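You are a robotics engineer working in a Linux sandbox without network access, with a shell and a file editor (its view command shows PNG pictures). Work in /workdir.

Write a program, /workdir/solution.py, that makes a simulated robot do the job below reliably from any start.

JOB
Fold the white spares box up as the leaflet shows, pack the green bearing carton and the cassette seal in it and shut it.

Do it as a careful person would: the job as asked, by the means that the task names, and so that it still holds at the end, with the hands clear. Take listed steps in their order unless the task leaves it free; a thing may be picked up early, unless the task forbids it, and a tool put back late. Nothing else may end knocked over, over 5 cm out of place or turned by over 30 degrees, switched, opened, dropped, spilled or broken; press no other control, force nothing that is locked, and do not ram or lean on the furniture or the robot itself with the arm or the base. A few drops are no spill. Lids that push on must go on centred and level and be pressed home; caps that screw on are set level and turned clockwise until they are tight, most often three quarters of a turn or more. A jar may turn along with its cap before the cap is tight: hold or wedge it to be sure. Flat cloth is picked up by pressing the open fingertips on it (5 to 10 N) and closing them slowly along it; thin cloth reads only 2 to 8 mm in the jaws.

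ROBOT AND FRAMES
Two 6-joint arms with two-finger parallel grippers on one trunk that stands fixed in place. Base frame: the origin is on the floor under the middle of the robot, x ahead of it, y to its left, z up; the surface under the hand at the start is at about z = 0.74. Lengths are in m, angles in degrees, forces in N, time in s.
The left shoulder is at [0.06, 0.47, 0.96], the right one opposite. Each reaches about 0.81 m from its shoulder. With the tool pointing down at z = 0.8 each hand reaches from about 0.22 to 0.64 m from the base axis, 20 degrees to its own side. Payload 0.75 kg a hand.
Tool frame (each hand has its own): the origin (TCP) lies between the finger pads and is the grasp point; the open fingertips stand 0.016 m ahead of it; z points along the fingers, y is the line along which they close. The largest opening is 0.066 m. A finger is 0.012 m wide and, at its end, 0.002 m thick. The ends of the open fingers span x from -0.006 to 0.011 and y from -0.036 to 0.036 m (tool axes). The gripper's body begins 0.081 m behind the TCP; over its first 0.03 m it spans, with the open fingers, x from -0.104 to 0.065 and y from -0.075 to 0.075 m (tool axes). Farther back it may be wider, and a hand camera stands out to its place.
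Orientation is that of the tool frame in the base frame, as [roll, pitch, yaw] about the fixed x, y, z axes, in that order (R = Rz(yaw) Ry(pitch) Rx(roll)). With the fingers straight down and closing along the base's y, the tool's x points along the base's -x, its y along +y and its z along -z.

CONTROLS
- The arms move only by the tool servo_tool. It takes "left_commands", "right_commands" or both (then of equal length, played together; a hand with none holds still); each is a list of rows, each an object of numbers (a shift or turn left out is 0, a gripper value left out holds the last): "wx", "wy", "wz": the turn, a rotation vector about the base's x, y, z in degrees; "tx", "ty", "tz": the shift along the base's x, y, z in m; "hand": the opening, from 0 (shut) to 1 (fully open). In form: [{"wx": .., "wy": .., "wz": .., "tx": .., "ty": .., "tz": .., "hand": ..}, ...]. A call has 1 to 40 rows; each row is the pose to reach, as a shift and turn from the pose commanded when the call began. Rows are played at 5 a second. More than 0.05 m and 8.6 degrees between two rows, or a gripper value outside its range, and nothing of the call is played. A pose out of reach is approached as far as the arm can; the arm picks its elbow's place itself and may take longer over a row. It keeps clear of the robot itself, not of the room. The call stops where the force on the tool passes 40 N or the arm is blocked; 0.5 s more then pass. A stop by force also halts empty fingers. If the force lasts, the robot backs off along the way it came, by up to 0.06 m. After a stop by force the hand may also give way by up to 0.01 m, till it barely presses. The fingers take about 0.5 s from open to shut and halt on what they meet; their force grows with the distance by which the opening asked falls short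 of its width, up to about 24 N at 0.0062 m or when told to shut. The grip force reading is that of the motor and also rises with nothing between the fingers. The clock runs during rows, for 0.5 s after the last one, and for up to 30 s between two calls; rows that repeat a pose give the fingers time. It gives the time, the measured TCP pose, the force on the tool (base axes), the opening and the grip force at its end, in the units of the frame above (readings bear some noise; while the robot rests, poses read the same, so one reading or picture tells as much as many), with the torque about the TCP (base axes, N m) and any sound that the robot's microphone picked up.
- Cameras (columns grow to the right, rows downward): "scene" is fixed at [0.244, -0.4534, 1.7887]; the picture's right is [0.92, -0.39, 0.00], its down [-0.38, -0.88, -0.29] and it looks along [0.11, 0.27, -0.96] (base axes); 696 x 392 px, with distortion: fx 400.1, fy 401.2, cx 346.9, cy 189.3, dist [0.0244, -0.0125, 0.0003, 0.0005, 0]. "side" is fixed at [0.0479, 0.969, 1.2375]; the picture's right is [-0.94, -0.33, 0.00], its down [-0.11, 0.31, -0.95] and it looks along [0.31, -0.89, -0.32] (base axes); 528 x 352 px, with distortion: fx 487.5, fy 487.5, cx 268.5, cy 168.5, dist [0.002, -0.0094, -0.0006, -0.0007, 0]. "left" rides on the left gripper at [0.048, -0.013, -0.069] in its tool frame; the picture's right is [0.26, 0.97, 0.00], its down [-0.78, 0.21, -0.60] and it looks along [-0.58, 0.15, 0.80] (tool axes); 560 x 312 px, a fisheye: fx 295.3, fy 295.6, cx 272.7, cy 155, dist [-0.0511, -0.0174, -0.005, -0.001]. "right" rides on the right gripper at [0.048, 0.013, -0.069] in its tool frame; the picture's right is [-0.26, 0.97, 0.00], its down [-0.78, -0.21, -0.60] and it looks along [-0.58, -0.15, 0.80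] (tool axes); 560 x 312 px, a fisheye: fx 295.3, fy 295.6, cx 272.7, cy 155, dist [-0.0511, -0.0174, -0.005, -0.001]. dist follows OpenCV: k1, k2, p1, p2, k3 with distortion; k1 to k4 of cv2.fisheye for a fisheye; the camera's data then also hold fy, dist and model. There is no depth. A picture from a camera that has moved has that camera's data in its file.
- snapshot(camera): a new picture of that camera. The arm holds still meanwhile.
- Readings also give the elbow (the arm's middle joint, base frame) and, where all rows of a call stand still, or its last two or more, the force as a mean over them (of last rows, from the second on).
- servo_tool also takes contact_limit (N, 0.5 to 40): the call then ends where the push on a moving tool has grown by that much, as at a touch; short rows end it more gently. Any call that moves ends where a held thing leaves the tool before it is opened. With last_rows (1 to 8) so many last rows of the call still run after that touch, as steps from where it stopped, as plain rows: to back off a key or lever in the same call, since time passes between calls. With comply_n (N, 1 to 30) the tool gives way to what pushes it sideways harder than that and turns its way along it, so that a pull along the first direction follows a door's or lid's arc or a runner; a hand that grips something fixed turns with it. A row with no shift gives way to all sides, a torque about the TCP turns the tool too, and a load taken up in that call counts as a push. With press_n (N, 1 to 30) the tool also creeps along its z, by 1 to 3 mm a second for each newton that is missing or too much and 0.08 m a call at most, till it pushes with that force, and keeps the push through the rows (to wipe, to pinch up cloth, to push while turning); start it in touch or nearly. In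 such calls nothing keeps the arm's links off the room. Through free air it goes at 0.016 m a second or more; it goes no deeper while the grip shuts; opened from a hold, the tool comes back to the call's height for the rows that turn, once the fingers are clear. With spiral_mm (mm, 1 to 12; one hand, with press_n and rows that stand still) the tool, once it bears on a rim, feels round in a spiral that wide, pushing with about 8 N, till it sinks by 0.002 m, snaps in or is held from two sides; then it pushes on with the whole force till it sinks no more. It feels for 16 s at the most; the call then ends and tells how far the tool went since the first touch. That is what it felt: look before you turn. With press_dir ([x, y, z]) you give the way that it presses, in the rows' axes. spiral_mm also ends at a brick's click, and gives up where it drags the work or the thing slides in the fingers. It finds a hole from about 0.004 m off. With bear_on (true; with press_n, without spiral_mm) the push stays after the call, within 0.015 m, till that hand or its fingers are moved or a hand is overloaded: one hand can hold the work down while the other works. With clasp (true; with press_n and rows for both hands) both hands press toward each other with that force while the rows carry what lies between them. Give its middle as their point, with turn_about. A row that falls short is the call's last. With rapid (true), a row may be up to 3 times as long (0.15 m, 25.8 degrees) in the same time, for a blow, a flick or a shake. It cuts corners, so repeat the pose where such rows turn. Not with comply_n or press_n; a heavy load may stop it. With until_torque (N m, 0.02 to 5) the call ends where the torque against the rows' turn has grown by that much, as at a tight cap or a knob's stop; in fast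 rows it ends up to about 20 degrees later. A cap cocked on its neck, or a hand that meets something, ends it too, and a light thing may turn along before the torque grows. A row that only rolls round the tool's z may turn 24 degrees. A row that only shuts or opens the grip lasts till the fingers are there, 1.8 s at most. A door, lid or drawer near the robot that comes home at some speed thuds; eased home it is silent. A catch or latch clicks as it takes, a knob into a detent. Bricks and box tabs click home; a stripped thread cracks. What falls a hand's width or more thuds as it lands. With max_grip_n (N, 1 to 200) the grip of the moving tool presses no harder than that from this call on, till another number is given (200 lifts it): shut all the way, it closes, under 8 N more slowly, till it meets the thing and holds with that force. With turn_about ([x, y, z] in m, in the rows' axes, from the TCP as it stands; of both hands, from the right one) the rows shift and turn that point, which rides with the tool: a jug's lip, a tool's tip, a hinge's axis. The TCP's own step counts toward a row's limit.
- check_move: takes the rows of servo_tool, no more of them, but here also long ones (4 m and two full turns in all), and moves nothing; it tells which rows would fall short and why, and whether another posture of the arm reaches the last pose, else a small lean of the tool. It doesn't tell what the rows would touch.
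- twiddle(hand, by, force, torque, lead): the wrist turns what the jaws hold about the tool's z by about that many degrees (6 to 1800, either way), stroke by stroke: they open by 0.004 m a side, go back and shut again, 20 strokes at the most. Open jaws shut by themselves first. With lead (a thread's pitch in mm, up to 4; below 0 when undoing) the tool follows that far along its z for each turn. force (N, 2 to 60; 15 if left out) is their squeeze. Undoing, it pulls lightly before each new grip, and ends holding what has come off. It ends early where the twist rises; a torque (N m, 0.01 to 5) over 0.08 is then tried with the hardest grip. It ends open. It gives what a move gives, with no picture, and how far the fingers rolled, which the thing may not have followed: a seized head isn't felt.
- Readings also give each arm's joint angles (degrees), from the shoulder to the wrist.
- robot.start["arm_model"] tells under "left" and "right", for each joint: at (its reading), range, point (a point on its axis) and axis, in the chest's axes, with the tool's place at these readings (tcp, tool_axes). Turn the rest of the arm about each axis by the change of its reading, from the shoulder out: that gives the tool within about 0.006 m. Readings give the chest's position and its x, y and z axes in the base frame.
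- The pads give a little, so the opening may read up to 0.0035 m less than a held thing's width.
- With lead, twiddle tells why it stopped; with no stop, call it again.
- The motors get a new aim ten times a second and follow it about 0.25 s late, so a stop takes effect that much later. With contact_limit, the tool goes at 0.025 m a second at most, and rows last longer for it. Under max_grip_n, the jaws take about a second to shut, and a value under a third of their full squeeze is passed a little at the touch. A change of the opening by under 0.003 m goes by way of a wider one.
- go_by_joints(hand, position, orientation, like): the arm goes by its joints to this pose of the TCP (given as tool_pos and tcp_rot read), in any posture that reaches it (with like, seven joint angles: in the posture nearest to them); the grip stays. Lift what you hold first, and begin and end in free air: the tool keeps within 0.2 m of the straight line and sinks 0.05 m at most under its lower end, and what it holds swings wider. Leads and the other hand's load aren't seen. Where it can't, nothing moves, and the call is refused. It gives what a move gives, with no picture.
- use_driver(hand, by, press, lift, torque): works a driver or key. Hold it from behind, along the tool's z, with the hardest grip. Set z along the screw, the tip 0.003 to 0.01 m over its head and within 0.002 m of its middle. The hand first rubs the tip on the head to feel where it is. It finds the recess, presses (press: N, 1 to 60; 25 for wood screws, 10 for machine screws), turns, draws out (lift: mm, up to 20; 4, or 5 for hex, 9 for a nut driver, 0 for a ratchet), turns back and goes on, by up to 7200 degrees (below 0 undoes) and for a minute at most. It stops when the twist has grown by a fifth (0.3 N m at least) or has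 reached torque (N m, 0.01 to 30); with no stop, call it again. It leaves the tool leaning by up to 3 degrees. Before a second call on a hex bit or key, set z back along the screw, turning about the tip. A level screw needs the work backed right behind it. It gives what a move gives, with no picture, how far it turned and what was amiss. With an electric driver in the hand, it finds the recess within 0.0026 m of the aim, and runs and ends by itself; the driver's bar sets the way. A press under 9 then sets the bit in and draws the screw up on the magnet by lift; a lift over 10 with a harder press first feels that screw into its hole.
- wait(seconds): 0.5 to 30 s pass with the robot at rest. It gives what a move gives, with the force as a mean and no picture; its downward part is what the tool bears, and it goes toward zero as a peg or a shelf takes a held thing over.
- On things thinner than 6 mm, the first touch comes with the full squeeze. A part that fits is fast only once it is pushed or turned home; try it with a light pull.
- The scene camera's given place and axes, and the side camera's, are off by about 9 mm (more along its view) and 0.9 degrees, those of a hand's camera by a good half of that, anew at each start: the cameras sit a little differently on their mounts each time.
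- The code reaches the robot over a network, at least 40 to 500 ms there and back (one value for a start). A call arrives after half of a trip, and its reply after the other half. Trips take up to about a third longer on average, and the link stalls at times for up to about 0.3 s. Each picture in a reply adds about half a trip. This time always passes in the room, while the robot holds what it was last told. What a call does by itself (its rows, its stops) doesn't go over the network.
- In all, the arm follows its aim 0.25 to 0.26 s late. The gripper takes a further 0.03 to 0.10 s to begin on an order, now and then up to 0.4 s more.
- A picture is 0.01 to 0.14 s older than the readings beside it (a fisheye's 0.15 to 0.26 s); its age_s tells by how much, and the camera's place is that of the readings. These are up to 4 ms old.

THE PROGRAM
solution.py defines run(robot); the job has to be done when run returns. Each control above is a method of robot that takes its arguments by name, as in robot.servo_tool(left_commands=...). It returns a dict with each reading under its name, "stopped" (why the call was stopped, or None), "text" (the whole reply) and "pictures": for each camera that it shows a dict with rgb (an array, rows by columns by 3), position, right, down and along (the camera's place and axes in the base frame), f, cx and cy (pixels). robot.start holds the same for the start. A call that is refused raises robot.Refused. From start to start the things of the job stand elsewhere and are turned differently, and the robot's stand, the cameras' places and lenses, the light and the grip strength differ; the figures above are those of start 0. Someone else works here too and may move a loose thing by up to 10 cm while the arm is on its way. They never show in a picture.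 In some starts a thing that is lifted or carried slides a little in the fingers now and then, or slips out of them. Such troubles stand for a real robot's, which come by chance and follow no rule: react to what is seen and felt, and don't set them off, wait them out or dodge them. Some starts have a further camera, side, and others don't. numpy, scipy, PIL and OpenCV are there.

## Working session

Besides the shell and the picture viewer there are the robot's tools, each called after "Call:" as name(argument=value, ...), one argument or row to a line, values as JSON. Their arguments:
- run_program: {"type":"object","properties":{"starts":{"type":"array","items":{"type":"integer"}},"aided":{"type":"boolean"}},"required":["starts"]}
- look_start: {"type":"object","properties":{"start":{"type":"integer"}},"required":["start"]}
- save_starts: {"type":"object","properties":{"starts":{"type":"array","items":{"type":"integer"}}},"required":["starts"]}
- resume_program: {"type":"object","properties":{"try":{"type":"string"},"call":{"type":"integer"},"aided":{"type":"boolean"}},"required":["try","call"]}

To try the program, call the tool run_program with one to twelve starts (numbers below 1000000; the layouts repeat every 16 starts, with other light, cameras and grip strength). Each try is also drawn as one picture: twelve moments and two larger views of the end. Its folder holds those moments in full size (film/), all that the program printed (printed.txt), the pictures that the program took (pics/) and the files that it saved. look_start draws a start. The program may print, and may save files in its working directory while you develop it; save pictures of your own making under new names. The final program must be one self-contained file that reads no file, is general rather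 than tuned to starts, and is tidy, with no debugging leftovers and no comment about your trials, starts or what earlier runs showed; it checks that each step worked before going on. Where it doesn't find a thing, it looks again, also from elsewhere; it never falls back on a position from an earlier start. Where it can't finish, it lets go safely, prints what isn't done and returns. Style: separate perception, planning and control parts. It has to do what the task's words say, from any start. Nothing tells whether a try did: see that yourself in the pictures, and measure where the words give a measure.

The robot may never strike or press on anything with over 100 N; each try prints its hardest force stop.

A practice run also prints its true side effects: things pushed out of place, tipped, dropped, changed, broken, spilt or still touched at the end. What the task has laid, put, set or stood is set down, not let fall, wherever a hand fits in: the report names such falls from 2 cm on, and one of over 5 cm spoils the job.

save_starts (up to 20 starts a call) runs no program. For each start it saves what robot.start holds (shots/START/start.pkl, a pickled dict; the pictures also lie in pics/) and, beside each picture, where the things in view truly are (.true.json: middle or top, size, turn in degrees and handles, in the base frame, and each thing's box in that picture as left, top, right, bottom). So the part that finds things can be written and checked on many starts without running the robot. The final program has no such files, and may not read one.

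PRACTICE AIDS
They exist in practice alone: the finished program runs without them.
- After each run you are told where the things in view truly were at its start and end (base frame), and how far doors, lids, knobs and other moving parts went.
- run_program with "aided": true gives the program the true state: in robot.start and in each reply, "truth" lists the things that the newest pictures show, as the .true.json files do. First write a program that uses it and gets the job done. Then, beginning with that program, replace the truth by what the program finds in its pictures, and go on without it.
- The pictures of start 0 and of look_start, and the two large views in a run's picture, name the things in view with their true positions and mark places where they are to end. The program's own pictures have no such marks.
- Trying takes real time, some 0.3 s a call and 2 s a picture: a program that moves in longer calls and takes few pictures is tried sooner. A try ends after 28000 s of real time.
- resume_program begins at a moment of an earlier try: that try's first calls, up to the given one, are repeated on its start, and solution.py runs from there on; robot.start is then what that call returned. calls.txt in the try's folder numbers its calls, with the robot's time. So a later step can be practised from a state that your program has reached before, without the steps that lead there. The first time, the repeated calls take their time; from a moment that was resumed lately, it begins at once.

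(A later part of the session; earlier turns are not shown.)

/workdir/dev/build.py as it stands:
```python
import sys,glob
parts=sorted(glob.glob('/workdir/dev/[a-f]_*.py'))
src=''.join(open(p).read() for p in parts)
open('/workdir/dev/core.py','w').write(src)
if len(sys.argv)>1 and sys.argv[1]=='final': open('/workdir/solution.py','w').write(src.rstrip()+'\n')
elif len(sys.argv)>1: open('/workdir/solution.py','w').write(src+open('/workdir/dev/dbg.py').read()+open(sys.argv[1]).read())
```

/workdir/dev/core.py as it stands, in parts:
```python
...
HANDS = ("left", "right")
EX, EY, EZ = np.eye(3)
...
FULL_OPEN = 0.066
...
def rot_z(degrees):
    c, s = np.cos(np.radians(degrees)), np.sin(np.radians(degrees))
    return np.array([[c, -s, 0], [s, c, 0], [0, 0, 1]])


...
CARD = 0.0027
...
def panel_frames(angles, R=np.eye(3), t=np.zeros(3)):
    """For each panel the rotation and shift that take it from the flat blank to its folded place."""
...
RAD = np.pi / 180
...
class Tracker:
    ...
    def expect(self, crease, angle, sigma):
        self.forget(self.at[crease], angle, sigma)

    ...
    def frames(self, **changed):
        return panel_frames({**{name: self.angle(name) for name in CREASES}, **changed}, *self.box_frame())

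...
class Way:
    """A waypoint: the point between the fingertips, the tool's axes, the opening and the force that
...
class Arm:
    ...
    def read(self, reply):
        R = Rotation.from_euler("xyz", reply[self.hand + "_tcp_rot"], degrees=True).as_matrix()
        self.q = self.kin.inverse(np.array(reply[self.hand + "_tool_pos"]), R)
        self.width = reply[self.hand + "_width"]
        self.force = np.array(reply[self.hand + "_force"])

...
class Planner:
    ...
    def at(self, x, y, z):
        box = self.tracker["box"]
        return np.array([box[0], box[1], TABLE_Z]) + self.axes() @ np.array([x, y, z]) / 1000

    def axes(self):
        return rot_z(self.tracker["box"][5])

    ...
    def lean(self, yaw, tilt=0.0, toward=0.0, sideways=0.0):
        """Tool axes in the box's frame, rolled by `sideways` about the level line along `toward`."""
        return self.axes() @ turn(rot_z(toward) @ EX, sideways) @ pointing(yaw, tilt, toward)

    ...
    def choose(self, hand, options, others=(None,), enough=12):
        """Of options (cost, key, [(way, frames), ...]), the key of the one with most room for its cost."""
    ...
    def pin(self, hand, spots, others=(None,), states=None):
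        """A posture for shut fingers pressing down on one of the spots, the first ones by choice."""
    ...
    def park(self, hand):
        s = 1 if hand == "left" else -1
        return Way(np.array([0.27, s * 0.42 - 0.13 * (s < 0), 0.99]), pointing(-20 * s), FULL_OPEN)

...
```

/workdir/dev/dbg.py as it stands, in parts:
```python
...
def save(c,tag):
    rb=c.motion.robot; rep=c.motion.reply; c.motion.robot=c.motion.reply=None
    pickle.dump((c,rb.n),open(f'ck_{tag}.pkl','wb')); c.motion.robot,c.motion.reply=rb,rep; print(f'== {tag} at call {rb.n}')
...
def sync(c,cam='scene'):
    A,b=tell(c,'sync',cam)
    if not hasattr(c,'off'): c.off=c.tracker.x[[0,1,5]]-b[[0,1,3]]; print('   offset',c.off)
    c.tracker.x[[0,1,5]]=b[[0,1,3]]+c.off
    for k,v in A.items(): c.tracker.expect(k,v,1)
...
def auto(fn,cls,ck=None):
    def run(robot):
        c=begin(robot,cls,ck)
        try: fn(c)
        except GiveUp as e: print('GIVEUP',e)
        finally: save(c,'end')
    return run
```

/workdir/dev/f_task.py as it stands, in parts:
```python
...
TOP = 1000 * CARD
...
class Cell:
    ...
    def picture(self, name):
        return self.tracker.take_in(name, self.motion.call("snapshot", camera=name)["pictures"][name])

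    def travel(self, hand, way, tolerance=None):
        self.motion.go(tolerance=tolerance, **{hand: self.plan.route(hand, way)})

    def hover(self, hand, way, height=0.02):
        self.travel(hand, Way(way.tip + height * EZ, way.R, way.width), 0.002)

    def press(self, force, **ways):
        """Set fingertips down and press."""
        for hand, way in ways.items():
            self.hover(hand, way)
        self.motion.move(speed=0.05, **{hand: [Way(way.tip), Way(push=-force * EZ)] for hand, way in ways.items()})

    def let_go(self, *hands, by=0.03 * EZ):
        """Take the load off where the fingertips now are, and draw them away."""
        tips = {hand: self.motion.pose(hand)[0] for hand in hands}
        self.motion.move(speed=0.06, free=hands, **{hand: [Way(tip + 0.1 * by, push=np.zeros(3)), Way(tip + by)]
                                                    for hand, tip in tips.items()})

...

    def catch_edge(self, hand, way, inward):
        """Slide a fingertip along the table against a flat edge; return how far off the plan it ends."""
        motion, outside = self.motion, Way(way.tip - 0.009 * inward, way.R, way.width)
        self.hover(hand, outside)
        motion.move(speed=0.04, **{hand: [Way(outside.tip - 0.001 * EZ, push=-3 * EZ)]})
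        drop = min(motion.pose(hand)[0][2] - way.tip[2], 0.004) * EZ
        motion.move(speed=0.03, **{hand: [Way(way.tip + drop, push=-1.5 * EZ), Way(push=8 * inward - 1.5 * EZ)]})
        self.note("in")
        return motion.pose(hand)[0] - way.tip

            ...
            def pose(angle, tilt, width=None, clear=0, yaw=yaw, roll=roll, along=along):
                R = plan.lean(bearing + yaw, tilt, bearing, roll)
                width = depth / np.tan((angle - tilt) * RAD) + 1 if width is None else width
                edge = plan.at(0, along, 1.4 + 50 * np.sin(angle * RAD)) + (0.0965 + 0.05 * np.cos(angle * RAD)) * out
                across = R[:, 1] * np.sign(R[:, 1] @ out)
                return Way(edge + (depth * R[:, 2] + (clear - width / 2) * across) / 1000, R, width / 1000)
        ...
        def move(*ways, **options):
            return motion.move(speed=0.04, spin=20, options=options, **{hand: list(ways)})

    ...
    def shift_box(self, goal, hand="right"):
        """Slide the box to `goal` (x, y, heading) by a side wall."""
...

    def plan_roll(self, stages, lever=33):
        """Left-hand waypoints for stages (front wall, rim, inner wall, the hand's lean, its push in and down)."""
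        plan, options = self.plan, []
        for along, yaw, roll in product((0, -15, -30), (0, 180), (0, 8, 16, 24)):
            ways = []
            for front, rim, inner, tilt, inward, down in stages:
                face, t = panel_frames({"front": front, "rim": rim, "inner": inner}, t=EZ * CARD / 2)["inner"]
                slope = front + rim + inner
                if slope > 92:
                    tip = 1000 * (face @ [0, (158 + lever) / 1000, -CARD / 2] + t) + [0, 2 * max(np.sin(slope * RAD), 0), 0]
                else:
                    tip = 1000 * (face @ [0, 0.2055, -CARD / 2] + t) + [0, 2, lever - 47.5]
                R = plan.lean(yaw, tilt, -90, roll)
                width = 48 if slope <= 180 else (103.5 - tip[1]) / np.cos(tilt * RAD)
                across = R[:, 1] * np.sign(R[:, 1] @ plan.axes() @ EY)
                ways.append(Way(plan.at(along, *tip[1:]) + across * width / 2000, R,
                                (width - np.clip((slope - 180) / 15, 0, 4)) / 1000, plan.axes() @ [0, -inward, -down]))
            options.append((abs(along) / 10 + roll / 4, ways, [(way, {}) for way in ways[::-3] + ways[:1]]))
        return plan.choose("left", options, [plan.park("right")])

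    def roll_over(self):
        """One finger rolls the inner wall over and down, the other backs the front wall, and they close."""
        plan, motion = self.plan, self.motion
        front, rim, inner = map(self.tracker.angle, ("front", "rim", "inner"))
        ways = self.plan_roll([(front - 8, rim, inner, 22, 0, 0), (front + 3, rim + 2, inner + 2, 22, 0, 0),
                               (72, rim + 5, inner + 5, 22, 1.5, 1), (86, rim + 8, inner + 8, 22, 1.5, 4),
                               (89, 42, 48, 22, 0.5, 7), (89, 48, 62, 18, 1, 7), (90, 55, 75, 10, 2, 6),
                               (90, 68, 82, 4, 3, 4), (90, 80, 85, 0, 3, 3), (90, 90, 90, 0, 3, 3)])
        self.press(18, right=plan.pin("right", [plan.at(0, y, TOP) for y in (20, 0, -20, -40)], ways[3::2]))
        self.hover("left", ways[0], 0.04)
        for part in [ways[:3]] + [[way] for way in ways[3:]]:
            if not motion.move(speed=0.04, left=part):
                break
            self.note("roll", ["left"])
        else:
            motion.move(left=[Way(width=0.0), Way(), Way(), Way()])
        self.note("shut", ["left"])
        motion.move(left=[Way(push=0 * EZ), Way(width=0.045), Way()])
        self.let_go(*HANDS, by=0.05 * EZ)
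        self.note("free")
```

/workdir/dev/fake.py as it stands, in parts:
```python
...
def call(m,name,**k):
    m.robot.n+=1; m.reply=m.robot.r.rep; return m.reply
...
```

```bash
cd /workdir; python - <<'E'
s=open('dev/f_task.py').read()
s=s.replace("width = 48 if slope","width = lever + 16 if slope")
a=s.index("        ways = self.plan_roll([(front - 8"); b=s.index("        self.press(18, right=plan.pin(\"right\", [plan.at(0, y, TOP) for y in (20, 0, -20, -40)], ways[3::2]))")
s=s[:a]+'''        ways = self.plan_roll([(front - 8, rim, inner, 22, 0, 0), (front + 3, rim + 2, inner + 2, 22, 0, 0),
                               (72, rim + 5, inner + 5, 22, 1, 2), (86, rim + 8, inner + 10, 20, 0.5, 4),
                               (89, 34, 85, 15, 1, 5), (90, 36, 100, 8, 2, 5), (90, 45, 108, 3, 3, 5),
                               (90, 65, 100, 0, 3, 5), (90, 90, 90, 0, 3, 5)], 40)
'''+s[b:]
s=s.replace("for y in (20, 0, -20, -40)], ways[3::2]))","for y in (-20, -40, -60)], ways[3::2]))")
open('dev/f_task.py','w').write(s)
E
cat > tmp/x.py <<'E'
def main(c):
    plan=c.plan
    c.travel('left',plan.park('left')); sync(c)
    for k,v in (('front',52),('rim',23),('inner',62)): c.tracker.expect(k,v,2)
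    c.roll_over(); c.picture('left')
run=auto(main,Cell,('032','end'))
E
python dev/build.py tmp/x.py; python dev/fake.py
```

```text
    choose left room 4 tip [  4. 144.  64.] tilt 32 to -45 bracket 180 (0.0s)
    choose right room 12 tip [ -0. -35.   5.] tilt 22 to 92 bracket 70 (0.2s)
```

Call:
resume_program(
  try="032_start11",
  call=182,
  aided=true,
)

```text
start 11: the program ran to its end; ended at 516 s after 22 calls; force stops 0; side effects: none; picture: runs/033_start11/film.png
truly, at the start (base frame, m): white spares box middle [0.476, -0.253, 0.741], turned 171.0 degrees; green bearing carton middle [0.411, 0.088, 0.754], turned -12.0 degrees; white spares box inside top [0.475, -0.254, 0.743], turned 171.0 degrees; cassette seal middle [0.436, 0.18, 0.752], turned 165.0 degrees; white spares box back wall middle [0.455, -0.378, 0.741], turned to -0.0 degrees (shut 90.0, open 0.0); white spares box right side middle [0.356, -0.233, 0.741], turned to 0.0 degrees (shut 90.0, open 0.0); white spares box right back ear middle [0.335, -0.357, 0.741], turned to 0.0 degrees (shut 90.0, open 0.0); white spares box left side middle [0.596, -0.273, 0.741], turned to 0.0 degrees (shut 90.0, open 0.0); white spares box left back ear middle [0.575, -0.397, 0.741], turned to 0.0 degrees (shut 90.0, open 0.0); white spares box lid middle [0.435, -0.498, 0.741], turned to 0.0 degrees (shut 90.0, open 0.0); white spares box front wall middle [0.496, -0.128, 0.741], turned to -0.0 degrees (shut 90.0, open 0.0); blue order tray middle [0.423, 0.134, 0.746], turned -15.0 degrees; white spares box right lid wing middle [0.324, -0.483, 0.741], turned to 0.0 degrees (shut 90.0, open 0.0); white spares box right front ear middle [0.377, -0.107, 0.741],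 turned to -0.0 degrees (shut 90.0, open 0.0); white spares box wall top middle [0.501, -0.1, 0.741], turned to -0.0 degrees (shut 90.0, open 0.0); white spares box left lid wing middle [0.545, -0.519, 0.741], turned to 0.0 degrees (shut 90.0, open 0.0)
truly, at the end (base frame, m): white spares box middle [0.37, -0.166, 0.742], turned 180.0 degrees; green bearing carton middle [0.411, 0.088, 0.754], turned -12.0 degrees; white spares box inside top [0.37, -0.168, 0.743], turned 180.0 degrees; cassette seal middle [0.436, 0.18, 0.752], turned 165.0 degrees; white spares box inner wall middle [0.37, -0.052, 0.802], turned to 67.4 degrees (shut 90.0, open 0.0); white spares box wall top middle [0.37, -0.033, 0.785], turned to 23.6 degrees (shut 90.0, open 0.0); white spares box front wall middle [0.37, -0.049, 0.761], turned to 52.3 degrees (shut 90.0, open 0.0); white spares box right front ear middle [0.299, -0.064, 0.77], turned to 82.7 degrees (shut 90.0, open 0.0); white spares box left front ear middle [0.442, -0.063, 0.771], turned to 80.7 degrees (shut 90.0, open 0.0); white spares box right back ear middle [0.297, -0.267, 0.77], turned to 84.2 degrees (shut 90.0, open 0.0); white spares box left back ear middle [0.443, -0.271, 0.77], turned to 75.9 degrees (shut 90.0, open 0.0); white spares box back wall middle [0.369, -0.293, 0.742], turned to -0.0 degrees (shut 90.0, open 0.0); white spares box right side middle [0.27, -0.165, 0.766], turned to 82.7 degrees (shut 90.0, open 0.0); white spares box left side middle [0.47, -0.166, 0.766], turned to 81.3 degrees (shut 90.0, open 0.0); white spares box lid middle [0.368, -0.414, 0.741], turned to 0.0 degrees (shut 90.0, open 0.0); blue order tray middle [0.423, 0.134, 0.746], turned -15.0 degrees
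truly, parts that move: white spares box back wall turns from 90 (shut) to 0 (open) degrees: -0 at the start, -0 to 0.1 on the way, -0 at the end; white spares box right side turns from 90 (shut) to 0 (open) degrees: 0 at the start, 0 to 87 on the way, 82.7 at the end; white spares box right back ear turns from 90 (shut) to 0 (open) degrees: 0 at the start, 0 to 84.3 on the way, 84.2 at the end; white spares box left side turns from 90 (shut) to 0 (open) degrees: 0 at the start, 0 to 87 on the way, 81.3 at the end; white spares box left back ear turns from 90 (shut) to 0 (open) degrees: 0 at the start, 0 to 76 on the way, 75.9 at the end; white spares box lid turns from 90 (shut) to 0 (open) degrees: 0 at the start, -0.1 to 0 on the way, 0 at the end; white spares box front wall turns from 90 (shut) to 0 (open) degrees: -0 at the start, -0 to 91.2 on the way, 52.3 at the end; white spares box right lid wing turns from 90 (shut) to 0 (open) degrees: 0 at the start, 0 to 1 on the way, 1 at the end
184 sync TRUE {'far': 81.3, 'fbe': 75.9, 'ffe': 80.7, 'front': 52.3, 'inner': 61.6, 'near': 82.7, 'nbe': 84.2, 'nfe': 82.7, 'rim': 23.4} [ 0.371 -0.163  0.741  0.     0.   ]
    choose left room 3 tip [  4. 144.  64.] tilt 32 to -45 bracket 180 (0.0s)
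    choose right room 12 tip [ -0. -35.   5.] tilt 22 to 91 bracket 70 (0.1s)
194 roll | l [  4.4 105.1  53.2] e[ 0.2  1.3 -2.9] F[-4. 10.  4.] w55 far=79 fbe=76 ffe=86 front=74 inner=71 near=81 nbe=84 nfe=86 rim=28 [371 -163 741 0 0]
195 roll | l [ 3.2 84.1 44.7] e[ 0.2  1.1 -0.6] F[-5. 11.  7.] w44 far=84 fbe=76 ffe=109 front=91 inner=74 near=81 nbe=84 nfe=94 rim=27 [371 -163 741 0 0]
196 roll | l [ 2.8 84.8 36.3] e[0.6 1.5 1.9] F[-2.  6.  7.] w41 far=86 fbe=76 ffe=91 front=90 inner=92 near=82 nbe=84 nfe=92 rim=25 [371 -163 741 0 0]
197 roll | l [ 3.4 86.4 31.3] e[2.4 0.1 4.7] F[-5. 17. 14.] w34 far=86 fbe=76 ffe=91 front=90 inner=102 near=83 nbe=84 nfe=92 rim=27 [371 -163 741 0 0]
198 roll | l [ 4.3 89.  29.8] e[ 4.  -1.7  9.3] F[ 3.  2. 17.] w28 far=85 fbe=76 ffe=91 front=90 inner=108 near=84 nbe=84 nfe=91 rim=31 [371 -163 741 0 0]
199 roll | l [ 4.4 91.  29.2] e[ 4.4 -3.  13.1] F[-4. 17. 18.] w24 far=86 fbe=76 ffe=91 front=90 inner=111 near=85 nbe=84 nfe=91 rim=35 [371 -164 741 0 0]
200 roll | l [ 4.3 93.9 28.9] e[ 4.3 -4.9 17.1] F[  8. -10.   8.] w20 far=86 fbe=76 ffe=90 front=89 inner=114 near=86 nbe=84 nfe=90 rim=40 [371 -164 741 0 0]
201 shut | l [ 4.  96.7 28.6] e[ 4.  -2.1 16.7] F[-1. 15.  8.] w14 far=87 fbe=76 ffe=90 front=90 inner=120 near=87 nbe=84 nfe=90 rim=46 [371 -164 741 0 0]
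203 free | l [ 2.8 97.9 82.5] e[0.6 2.7 1.7] F[ 1. -1. -6.] w44 | r [ -0.4 -35.9  54.4] e[ 2.   3.5 -1.1] F[ 0.  1. -6.] w0 far=81 fbe=76 ffe=81 front=52 inner=67 near=83 nbe=84 nfe=83 rim=24 [370 -166 742 0 0]
== end at call 204
```

```bash
cd /workdir; python - <<'E'
s=open('dev/f_task.py').read()
i=s.index('    def plan_roll')
s=s[:i]+'''    def plan_roll(self, stages, lever=39):
        """Left-hand waypoints for stages (front wall, rim, inner wall, outer finger's gap, push in and down)."""
        plan, options = self.plan, []
        for along, yaw, roll in product((0, -15, -30), (0, 180), (0, 8, 16, 24)):
            ways = []
            for front, rim, inner, gap, inward, down in stages:
                face, t = panel_frames({"front": front, "rim": rim, "inner": inner}, t=EZ * CARD / 2)["inner"]
                slope = front + rim + inner
                if slope > 92:
                    tip = 1000 * (face @ [0, (158 + lever) / 1000, -CARD / 2] + t) + [0, 2 * max(np.sin(slope * RAD), 0), 0]
                else:
                    tip = 1000 * (face @ [0, 0.2055, -CARD / 2] + t) + [0, 2, lever - 47.5]
                tilt, width = 28, 60
                if gap is not None:
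                    span = 103 + max(gap, 0) - tip[1]
                    tilt = np.clip(np.arctan2(tip[2] - 14, span) / RAD, 1, 28)
                    width = span / np.cos(tilt * RAD)
                R = plan.lean(yaw, tilt, -90, roll)
                across = R[:, 1] * np.sign(R[:, 1] @ plan.axes() @ EY)
                ways.append(Way(plan.at(along, *tip[1:]) + across * width / 2000, R,
                                max(width + min(gap or 0, 0), 0) / 1000, plan.axes() @ [0, -inward, -down]))
            options.append((abs(along) / 10 + roll / 4, ways, [(way, {}) for way in ways[::-3] + ways[:1]]))
        return plan.choose("left", options, [plan.park("right")])

    def roll_over(self):
        """One finger rolls the inner wall over and down, the other backs the front wall, and they close."""
        plan, motion = self.plan, self.motion
        front, rim, inner = map(self.tracker.angle, ("front", "rim", "inner"))
        ways = self.plan_roll([(front - 8, rim, inner, None, 0, 0), (front + 3, rim + 2, inner + 2, None, 0, 0),
                               (72, rim + 5, inner + 5, None, 1, 2), (87, rim + 6, inner + 10, None, 0.5, 5),
                               (90, 30, 90, 7, 0.5, 8), (90, 33, 102, 3, 1, 9), (90, 42, 110, -5, 3, 6),
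                               (90, 60, 110, -8, 3, 5), (90, 80, 100, -10, 3, 5)])
        self.press(18, right=plan.pin("right", [plan.at(0, y, TOP) for y in (-20, -40, -60)], ways[3::2]))
        self.hover("left", ways[0], 0.04)
        for part in [ways[:3]] + [[way] for way in ways[3:]]:
            if not motion.move(speed=0.04, left=part):
                break
            self.note("roll", ["left"])
        else:
            motion.move(left=[Way(width=0.0), Way(), Way(), Way()])
        self.note("shut", ["left"])

    def roll_off(self):
        self.motion.move(left=[Way(push=0 * EZ), Way(width=0.05), Way()])
        self.let_go(*HANDS, by=0.05 * EZ)
        self.note("free")
'''
open('dev/f_task.py','w').write(s)
E
cat > tmp/x.py <<'E'
def main(c):
    plan=c.plan
    c.travel('left',plan.park('left')); sync(c)
    c.shift_box(np.array([.375,-.13,8])); sync(c)
    for k,v in (('front',52),('rim',23),('inner',67)): c.tracker.expect(k,v,2)
    c.roll_over(); c.picture('left'); c.picture('right'); save(c,'shut'); c.roll_off()
run=auto(main,Cell,('033','end'))
E
python dev/build.py tmp/x.py; python dev/fake.py
```

```text
    choose right room 6 tip [99. 20. 19.] tilt 4 to 180 bracket 90 (0.0s)
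    choose left room 7 tip [  2. 142.  57.] tilt 29 to -75 bracket 180 (0.0s)
    choose right room 12 tip [  2. -39.   3.] tilt 12 to 35 bracket -55 (0.1s)
```

Call:
resume_program(
  try="033_start11",
  call=204,
  aided=true,
)

```text
start 11: the program ran to its end; ended at 579 s after 34 calls; force stops 0; side effects: none; picture: runs/034_start11/film.png
truly, at the start (base frame, m): white spares box middle [0.476, -0.253, 0.741], turned 171.0 degrees; green bearing carton middle [0.411, 0.088, 0.754], turned -12.0 degrees; white spares box inside top [0.475, -0.254, 0.743], turned 171.0 degrees; cassette seal middle [0.436, 0.18, 0.752], turned 165.0 degrees; white spares box back wall middle [0.455, -0.378, 0.741], turned to -0.0 degrees (shut 90.0, open 0.0); white spares box right side middle [0.356, -0.233, 0.741], turned to 0.0 degrees (shut 90.0, open 0.0); white spares box right back ear middle [0.335, -0.357, 0.741], turned to 0.0 degrees (shut 90.0, open 0.0); white spares box left side middle [0.596, -0.273, 0.741], turned to 0.0 degrees (shut 90.0, open 0.0); white spares box left back ear middle [0.575, -0.397, 0.741], turned to 0.0 degrees (shut 90.0, open 0.0); white spares box lid middle [0.435, -0.498, 0.741], turned to 0.0 degrees (shut 90.0, open 0.0); white spares box front wall middle [0.496, -0.128, 0.741], turned to -0.0 degrees (shut 90.0, open 0.0); blue order tray middle [0.423, 0.134, 0.746], turned -15.0 degrees; white spares box right lid wing middle [0.324, -0.483, 0.741], turned to 0.0 degrees (shut 90.0, open 0.0); white spares box right front ear middle [0.377, -0.107, 0.741], turned to -0.0 degrees (shut 90.0, open 0.0); white spares box wall top middle [0.501, -0.1, 0.741], turned to -0.0 degrees (shut 90.0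, open 0.0); white spares box left lid wing middle [0.545, -0.519, 0.741], turned to 0.0 degrees (shut 90.0, open 0.0)
truly, at the end (base frame, m): white spares box middle [0.382, -0.125, 0.741], turned -172.0 degrees; green bearing carton middle [0.411, 0.088, 0.754], turned -12.0 degrees; white spares box inside top [0.382, -0.126, 0.743], turned -172.0 degrees; cassette seal middle [0.436, 0.18, 0.752], turned 165.0 degrees; white spares box inner wall middle [0.367, -0.014, 0.799], turned to 70.1 degrees (shut 90.0, open 0.0); white spares box wall top middle [0.364, 0.007, 0.785], turned to 29.5 degrees (shut 90.0, open 0.0); white spares box front wall middle [0.367, -0.009, 0.761], turned to 52.4 degrees (shut 90.0, open 0.0); white spares box left front ear middle [0.44, -0.013, 0.771], turned to 80.8 degrees (shut 90.0, open 0.0); white spares box right back ear middle [0.324, -0.234, 0.77], turned to 84.1 degrees (shut 90.0, open 0.0); white spares box back wall middle [0.399, -0.25, 0.741], turned to 0.0 degrees (shut 90.0, open 0.0); white spares box left back ear middle [0.469, -0.219, 0.77], turned to 75.9 degrees (shut 90.0, open 0.0); white spares box right side middle [0.283, -0.138, 0.766], turned to 82.7 degrees (shut 90.0, open 0.0); white spares box left side middle [0.482, -0.111, 0.766], turned to 81.3 degrees (shut 90.0, open 0.0); blue order tray middle [0.423, 0.134, 0.746], turned -15.0 degrees; white spares box lid middle [0.415, -0.371, 0.741], turned to -0.0 degrees (shut 90.0, open 0.0); white spares box right lid wing middle [0.305, -0.389, 0.742], turned to 1.0 degrees (shut 90.0, open 0.0)
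truly, parts that move: white spares box back wall turns from 90 (shut) to 0 (open) degrees: -0 at the start, -0.2 to 0.1 on the way, 0 at the end; white spares box right side turns from 90 (shut) to 0 (open) degrees: 0 at the start, 0 to 87.7 on the way, 82.7 at the end; white spares box right back ear turns from 90 (shut) to 0 (open) degrees: 0 at the start, 0 to 84.2 on the way, 84.1 at the end; white spares box left side turns from 90 (shut) to 0 (open) degrees: 0 at the start, 0 to 87.7 on the way, 81.3 at the end; white spares box left back ear turns from 90 (shut) to 0 (open) degrees: 0 at the start, 0 to 75.9 on the way, 75.9 at the end; white spares box lid turns from 90 (shut) to 0 (open) degrees: 0 at the start, -0.1 to 0.2 on the way, -0 at the end; white spares box front wall turns from 90 (shut) to 0 (open) degrees: -0 at the start, -0 to 91.4 on the way, 52.4 at the end; white spares box right lid wing turns from 90 (shut) to 0 (open) degrees: 0 at the start, 0 to 1 on the way, 1 at the end
207 sync TRUE {'far': 81.3, 'fbe': 75.9, 'ffe': 80.7, 'front': 52.3, 'inner': 67.4, 'near': 82.7, 'nbe': 84.2, 'nfe': 82.7, 'rim': 23.6} [ 0.37  -0.166  0.742  0.     0.   ]
    choose right room 6 tip [99. 20. 19.] tilt 4 to 180 bracket 90 (0.0s)
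217 sync TRUE {'far': 81.1, 'fbe': 75.9, 'ffe': 80.3, 'front': 51.1, 'inner': 67.2, 'near': 82.5, 'nbe': 84.1, 'nfe': 82.6, 'rim': 23.5} [ 0.384 -0.125  0.742  8.     0.   ]
    choose left room 7 tip [  2. 142.  57.] tilt 29 to -75 bracket 180 (0.0s)
    choose right room 12 tip [  2. -39.   3.] tilt 12 to 35 bracket -55 (0.1s)
227 roll | l [  2.3 104.8  46.6] e[ 0.3  0.4 -1.5] F[-4.  9.  3.] w60 far=79 fbe=76 ffe=94 front=77 inner=73 near=81 nbe=84 nfe=87 rim=26 [383 -125 741 8 0]
228 roll | l [ 3.1 90.3 37.4] e[1.2 0.6 1.6] F[-7. 10. 11.] w60 far=85 fbe=76 ffe=114 front=91 inner=74 near=81 nbe=84 nfe=96 rim=27 [383 -125 741 8 0]
229 roll | l [ 3.3 84.6 37. ] e[ 1.6 -2.4 10.4] F[-6. 13. 21.] w53 far=86 fbe=76 ffe=114 front=91 inner=75 near=81 nbe=84 nfe=96 rim=28 [383 -125 741 8 0]
230 roll | l [ 2.5 87.7 22.9] e[ 1.3 -0.2  0.7] F[-1.  4. 11.] w41 far=86 fbe=76 ffe=90 front=90 inner=102 near=84 nbe=84 nfe=91 rim=30 [383 -126 741 8 0]
231 roll | l [ 1.7 89.7 20.1] e[ 1.1 -0.8  1.8] F[-5. 12. 11.] w31 far=85 fbe=76 ffe=90 front=89 inner=108 near=85 nbe=84 nfe=89 rim=36 [383 -126 741 8 0]
232 roll | l [ 1.4 92.9 18.2] e[ 1.2 -2.7  2.8] F[-4. 12.  8.] w23 far=86 fbe=76 ffe=90 front=89 inner=113 near=86 nbe=84 nfe=90 rim=43 [383 -126 741 8 0]
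233 roll | l [ 1.5 98.6 15.1] e[ 1.4 -0.   1.3] F[-5. 16.  9.] w9 far=88 fbe=76 ffe=90 front=91 inner=123 near=88 nbe=84 nfe=90 rim=55 [383 -126 741 8 0]
234 shut | l [ 1.5 98.8 14.8] e[1.5 0.2 1. ] F[-8. 16.  8.] w8 far=88 fbe=76 ffe=90 front=90 inner=121 near=88 nbe=84 nfe=90 rim=58 [383 -126 741 8 0]
== shut at call 236
238 free | l [  4.1 100.9  68.5] e[3.2 2.7 3.1] F[ 0.  0. -5.] w50 | r [ -0.7 -57.3  59. ] e[ 3.4 -5.4  5.6] F[-0. -0. -6.] w0 far=81 fbe=76 ffe=81 front=52 inner=70 near=83 nbe=84 nfe=83 rim=30 [382 -125 741 8 0]
== end at call 238
```

```bash
cd /workdir; cat > tmp/x.py <<'E'
def main(c):
    plan,m=c.plan,c.motion
    for k,v in (('front',90),('rim',58),('inner',121),('near',88),('far',88)): c.tracker.expect(k,v,2)
    c.let_go('right',by=0.06*EZ)
    way=plan.pin('right',[plan.at(x,96.5,56.5) for x in (55,70,85,-55,-70,-85)])
    c.hover('right',way)
    m.move(speed=.04,right=[Way(way.tip)]); c.note('touch')
    for f in (8,14,19,23):
        if not m.move(right=[Way(push=-f*EZ)]): break
        c.note(f'p{f}')
    for w in (.004,.006,.008,.010):
        m.move(left=[Way(width=w),Way(),Way()]); c.note(f'w{w} {m.reply["left_grasp_force"]}')
    m.move(left=[Way(width=0),Way(),Way()]); c.note('shut')
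    c.roll_off()
run=auto(main,Cell,('034','shut'))
E
python dev/build.py tmp/x.py; python dev/fake.py 2>&1 | head -5
```

```text
    choose right room -2 tip [ 87. 100.  60.] tilt 43 to 91 bracket 33 (0.8s)
```

Call:
resume_program(
  try="034_start11",
  call=236,
  aided=true,
)

```text
start 11: the program ran to its end; ended at 603 s after 17 calls; force stops 0; side effects: none; picture: runs/035_start11/film.png
truly, at the start (base frame, m): white spares box middle [0.476, -0.253, 0.741], turned 171.0 degrees; green bearing carton middle [0.411, 0.088, 0.754], turned -12.0 degrees; white spares box inside top [0.475, -0.254, 0.743], turned 171.0 degrees; cassette seal middle [0.436, 0.18, 0.752], turned 165.0 degrees; white spares box back wall middle [0.455, -0.378, 0.741], turned to -0.0 degrees (shut 90.0, open 0.0); white spares box right side middle [0.356, -0.233, 0.741], turned to 0.0 degrees (shut 90.0, open 0.0); white spares box right back ear middle [0.335, -0.357, 0.741], turned to 0.0 degrees (shut 90.0, open 0.0); white spares box left side middle [0.596, -0.273, 0.741], turned to 0.0 degrees (shut 90.0, open 0.0); white spares box left back ear middle [0.575, -0.397, 0.741], turned to 0.0 degrees (shut 90.0, open 0.0); white spares box lid middle [0.435, -0.498, 0.741], turned to 0.0 degrees (shut 90.0, open 0.0); white spares box front wall middle [0.496, -0.128, 0.741], turned to -0.0 degrees (shut 90.0, open 0.0); blue order tray middle [0.423, 0.134, 0.746], turned -15.0 degrees; white spares box right lid wing middle [0.324, -0.483, 0.741], turned to 0.0 degrees (shut 90.0, open 0.0); white spares box right front ear middle [0.377, -0.107, 0.741], turned to -0.0 degrees (shut 90.0, open 0.0); white spares box wall top middle [0.501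, -0.1, 0.741], turned to -0.0 degrees (shut 90.0, open 0.0); white spares box left lid wing middle [0.545, -0.519, 0.741], turned to 0.0 degrees (shut 90.0, open 0.0)
truly, at the end (base frame, m): white spares box middle [0.375, -0.138, 0.741], turned -173.0 degrees; green bearing carton middle [0.411, 0.088, 0.754], turned -12.0 degrees; white spares box inside top [0.376, -0.14, 0.743], turned -173.0 degrees; cassette seal middle [0.436, 0.18, 0.752], turned 165.0 degrees; white spares box wall top middle [0.363, -0.04, 0.792], turned to 81.9 degrees (shut 90.0, open 0.0); white spares box front wall middle [0.363, -0.037, 0.767], turned to 89.5 degrees (shut 90.0, open 0.0); white spares box inner wall middle [0.364, -0.044, 0.768], turned to 97.2 degrees (shut 90.0, open 0.0); white spares box right front ear middle [0.296, -0.049, 0.767], turned to 89.6 degrees (shut 90.0, open 0.0); white spares box left side middle [0.472, -0.126, 0.767], turned to 88.9 degrees (shut 90.0, open 0.0); white spares box right side middle [0.279, -0.15, 0.767], turned to 88.9 degrees (shut 90.0, open 0.0); blue order tray middle [0.423, 0.134, 0.746], turned -15.0 degrees; white spares box left back ear middle [0.458, -0.234, 0.767], turned to 75.9 degrees (shut 90.0, open 0.0); white spares box right back ear middle [0.319, -0.247, 0.767], turned to 84.1 degrees (shut 90.0, open 0.0); white spares box back wall middle [0.391, -0.264, 0.742], turned to 0.0 degrees (shut 90.0, open 0.0); white spares box lid middle [0.406, -0.385, 0.742], turned to -0.0 degrees (shut 90.0, open 0.0); white spares box left lid wing middle [0.517, -0.374, 0.742], turned to 1.0 degrees (shut 90.0, open 0.0)
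truly, parts that move: white spares box back wall turns from 90 (shut) to 0 (open) degrees: -0 at the start, -0.5 to 0.1 on the way, 0 at the end; white spares box right side turns from 90 (shut) to 0 (open) degrees: 0 at the start, 0 to 88.9 on the way, 88.9 at the end; white spares box right back ear turns from 90 (shut) to 0 (open) degrees: 0 at the start, 0 to 84.2 on the way, 84.1 at the end; white spares box left side turns from 90 (shut) to 0 (open) degrees: 0 at the start, 0 to 88.9 on the way, 88.9 at the end; white spares box left back ear turns from 90 (shut) to 0 (open) degrees: 0 at the start, 0 to 75.9 on the way, 75.9 at the end; white spares box lid turns from 90 (shut) to 0 (open) degrees: 0 at the start, -0.1 to 0.2 on the way, -0 at the end; white spares box front wall turns from 90 (shut) to 0 (open) degrees: -0 at the start, -0 to 91.4 on the way, 89.5 at the end; white spares box right lid wing turns from 90 (shut) to 0 (open) degrees: 0 at the start, 0 to 1 on the way, 1 at the end
    choose right room -0 tip [ 87. 100.  60.] tilt 43 to 91 bracket 33 (0.8s)
242 touch | l [-1.1 95.8 14.8] e[-1.1 -2.8  1. ] F[-0.  6.  8.] w8 | r [ 86.1 100.   62.8] e[-1.2  0.   3.2] F[1. 0. 3.] w0 far=88 fbe=76 ffe=90 front=90 inner=120 near=88 nbe=84 nfe=90 rim=60 [381 -130 742 8 0]
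243 p8 | l [-2.5 94.8 14.6] e[-2.5 -3.9  0.8] F[-0.  4.  6.] w8 | r [82.6 99.7 61.2] e[-4.7 -0.2  1.5] F[ 3.  3. 14.] w0 far=88 fbe=76 ffe=90 front=90 inner=120 near=88 nbe=84 nfe=90 rim=60 [380 -131 742 8 0]
244 p14 | l [-4.  93.8 14.7] e[-4.  -4.8  0.9] F[-0.  3.  5.] w8 | r [81.2 98.4 60.9] e[-6.1 -1.5  1.3] F[ 3.  8. 21.] w0 far=88 fbe=76 ffe=90 front=90 inner=119 near=88 nbe=84 nfe=90 rim=60 [378 -132 741 8 0]
245 p19 | l [-4.1 93.6 14.6] e[-4.1 -5.   0.8] F[0. 3. 5.] w8 | r [80.7 98.2 60.4] e[-6.6 -1.7  0.8] F[ 3. 11. 28.] w0 far=88 fbe=76 ffe=90 front=90 inner=119 near=88 nbe=84 nfe=90 rim=60 [378 -132 741 8 0]
246 p23 | l [-4.2 93.3 14.8] e[-4.3 -5.4  1. ] F[1. 3. 4.] w8 | r [80.4 97.7 60.1] e[-7.  -2.2  0.5] F[ 8. 15. 35.] w0 far=88 fbe=76 ffe=90 front=90 inner=119 near=88 nbe=84 nfe=90 rim=61 [377 -132 741 7 0]
247 w0.004 18.7 | l [-4.4 93.2 14.7] e[-4.4 -5.4  0.9] F[0. 3. 6.] w8 | r [80.3 97.6 60.1] e[-7.  -2.3  0.4] F[ 8. 16. 34.] w0 far=88 fbe=76 ffe=90 front=90 inner=119 near=88 nbe=84 nfe=90 rim=61 [377 -133 741 7 0]
248 w0.006 11.3 | l [-4.4 93.1 14.5] e[-4.4 -5.5  0.7] F[-2.  6.  4.] w9 | r [80.1 97.3 59.9] e[-7.2 -2.6  0.3] F[ 8. 14. 34.] w0 far=88 fbe=76 ffe=90 front=90 inner=117 near=88 nbe=84 nfe=90 rim=63 [377 -133 741 7 0]
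249 w0.008 5.3 | l [-4.6 93.  13.6] e[-4.7 -5.6 -0.2] F[-2.  7.  3.] w9 | r [80.  97.1 59.6] e[-7.4 -2.8 -0. ] F[ 4. 12. 34.] w0 far=88 fbe=76 ffe=90 front=90 inner=110 near=88 nbe=84 nfe=90 rim=70 [377 -133 741 7 0]
   ! 250  ['heard: click, click']
250 w0.01 0.6 | l [-11.7  92.4   9.6] e[-11.7  -6.3  -4.2] F[1. 0. 2.] w10 | r [79.5 95.9 59. ] e[-7.8 -4.  -0.6] F[ 4. 11. 34.] w0 far=89 fbe=76 ffe=90 front=90 inner=100 near=89 nbe=84 nfe=90 rim=80 [377 -133 741 7 0]
251 shut | l [-11.7  92.3   9.5] e[-11.7  -6.3  -4.3] F[ 0. -1.  4.] w8 | r [79.  95.7 58.9] e[-8.3 -4.3 -0.7] F[ 6. 11. 34.] w0 far=89 fbe=76 ffe=90 front=90 inner=100 near=89 nbe=84 nfe=90 rim=80 [377 -134 741 7 0]
253 free | l [  3.6 102.5  62.9] e[2.5 1.4 4.3] F[ 0. -1. -6.] w50 | r [ 81.5  96.6 112.2] e[2.5 1.2 3.4] F[-0.  1. -6.] w0 far=89 fbe=76 ffe=90 front=90 inner=97 near=89 nbe=84 nfe=90 rim=82 [375 -138 741 7 0]
== end at call 253
```

```bash
cd /workdir; cat >> dev/f_task.py <<'E'

    def pin_floor(self, others, states=None):
        spots = [self.plan.at(x, y, TOP) for x, y in ((-10, 30), (-30, 40), (-40, 55))]
        self.press(16, left=self.plan.pin("left", spots, others, states))

    def raise_back(self):
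        """Catch the edge of the lid's flap with a fingertip, and swing lid and back wall up."""
        plan, motion, tracker = self.plan, self.motion, self.tracker
        inward, options = plan.axes() @ EY, []
        # back wall, lid, the hand's lean, the finger's reach past the edge, its push along the lid
        stages = [(0, 0, 12, 0, 4), (1, 1, 12, 0, 4), (3, 3, 16, 0, 3.5), (6, 6, 28, 0, 2.5), (10, 9, 40, 6, 1), (15, 10, 40, 20, 0),
                  *[(back, 10, 40, 20, 0) for back in (27, 40, 53, 66, 79)], (91, 12, 32, 22, 0), (91, 27, 22, 24, 0), (91, 42, 12, 26, 0)]
        for yaw, roll in product((0, 180), (0, -8, 8)):
            ways = []
            for back, lid, tilt, reach, force in stages:
                face, t = tracker.frames(back=back, lid=lid, flap=lid / 8)["flap"]
                R, width = plan.lean(yaw, tilt, 90, roll), np.interp(back, (10, 50), (FULL_OPEN, 0.025))
                tip = face @ [0, (reach - 387) / 1000, -CARD / 2] + t + width / 2 * R[:, 1] * np.sign(R[:, 1] @ inward)
                ways.append(Way(tip, R, width, force * face[:, 1]))
            options.append((abs(roll) / 3, ways, [(way, {}) for way in ways[::-3] + ways[:1]]))
        ways = plan.choose("right", options, [plan.park("left")])
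        self.pin_floor(ways[-3:], [tracker.frames(back=91, lid=42)])
        shift = self.catch_edge("right", ways[0], inward, 5)
        for way, share in zip(ways, (1, 1, 1, 1, 0.7, 0.4)):
            way.tip = way.tip + share * shift
        for part in (ways[:3], ways[3:4], ways[4:6], ways[6:9], ways[9:12], ways[12:]):
            motion.move(speed=0.06, right=part)
            self.note("up", ["right"])
        motion.call("wait", seconds=5)
        motion.move(speed=0.1, right=ways[:7:-1])
        self.let_go("right", by=0.04 * EZ - 0.02 * inward)
        self.note("free")

    def bend(self, crease, grips, stages):
        """Grip a panel of the standing lid, and turn it through stages (back wall, lid, the panel's crease)."""
        plan, motion, tracker = self.plan, self.motion, self.tracker
        rest, options = [tracker.angle(name) for name in ("back", "lid", crease)], []
        for (cost, spot, bearing), flip, (extra, path) in product(grips, (1, -1), enumerate(stages)):
            along = rot_z(bearing) @ EX
            axes, ways = np.c_[np.cross(flip * EZ, along), flip * EZ, along], []
            corners = np.array([rest, *path], float)
            for back, lid, angle in np.vstack([np.linspace(a, b, 4, endpoint=False) for a, b in zip(corners, corners[1:])] + [corners[-1]]):
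                face, t = tracker.frames(**{"back": back, "lid": lid, crease: angle})[crease]
                ways.append(Way(face @ [*spot, 0] / 1000 + t, face @ axes, 0.0))
            outside = Way(ways[0].tip - 0.055 * ways[0].R[:, 2], ways[0].R, 0.05)
            options.append((cost + extra, [outside, *ways], [(way, {}) for way in [outside, *ways[::2]]]))
        outside, *ways = plan.choose("right", options)
        self.travel("right", outside, 0.003)
        motion.move(speed=0.07, right=[Way(ways[0].tip), Way(width=0.0), Way(), Way()])
        self.note("grip", ["right"])
        for first in range(1, len(ways), 4):
            motion.move(speed=0.08, right=ways[first:first + 4])
            self.note("bend", ["right"])
        motion.call("wait", seconds=5)
        angle = 0.6 * stages[0][-1][2]
        tracker.expect(crease, angle, 8)
        face, t = tracker.frames()[crease]
        last, (face0, t0) = ways[0], tracker.frames(**{crease: rest[2]})[crease]
        motion.move(speed=0.08, right=[*ways[-2:-4:-1], Way(face @ face0.T @ (last.tip - t0) + t, face @ face0.T @ last.R),
                                       Way(width=0.035), Way()])
        self.note("open", ["right"])
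        self.let_go("right", by=-0.055 * motion.pose("right")[1][:, 2])
        self.note("free", ["right"])

    def fold_wing(self, side):
        s = 1 if side == "far" else -1
        grips = [(abs(lean - 20) / 5, (s * (116 - lean / 5), -304), 90 + s * lean) for lean in (10, 20, 30)]
        self.bend(side + " wing", grips, [[(back, lid, 30), (back, lid, 75), (back, lid, 122)]
                                          for back, lid in ((60, 28), (52, 22), (68, 35), (45, 15))])

    def fold_flap(self):
        grips = [(abs(x) / 30 + abs(lean) / 5, (x, -357), 90 + lean) for x in (0, -30, 30) for lean in (0, -15, 15)]
        self.bend("flap", grips, [[(45, 15, 45), (30, 3, 85), (back, 0, 135 - back)] for back in (22, 28)])
E
python - <<'E'
s=open('/workdir/dev/f_task.py').read()
s=s.replace("def catch_edge(self, hand, way, inward):","def catch_edge(self, hand, way, inward, force=8):").replace("Way(push=8 * inward - 1.5 * EZ)","Way(push=force * inward - 1.5 * EZ)")
open('/workdir/dev/f_task.py','w').write(s)
E
cat > tmp/x.py <<'E'
def main(c):
    plan,m=c.plan,c.motion
    for k,v in (('front',89.5),('rim',82),('inner',97),('near',89),('far',89)): c.tracker.expect(k,v,2)
    c.travel('left',plan.park('left')); c.travel('right',plan.park('right')); sync(c)
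    c.raise_back()
    for k,v in (('back',52),('lid',21)): c.tracker.expect(k,v,2)
    sync(c); save(c,'back')
    c.fold_wing('far'); sync(c); c.fold_wing('near'); sync(c); save(c,'wings'); c.fold_flap()
run=auto(main,Cell,('035','end'))
E
python dev/build.py tmp/x.py; python dev/fake.py 2>&1 | head -20
```

```text
GIVEUP the left hand finds no free path
```

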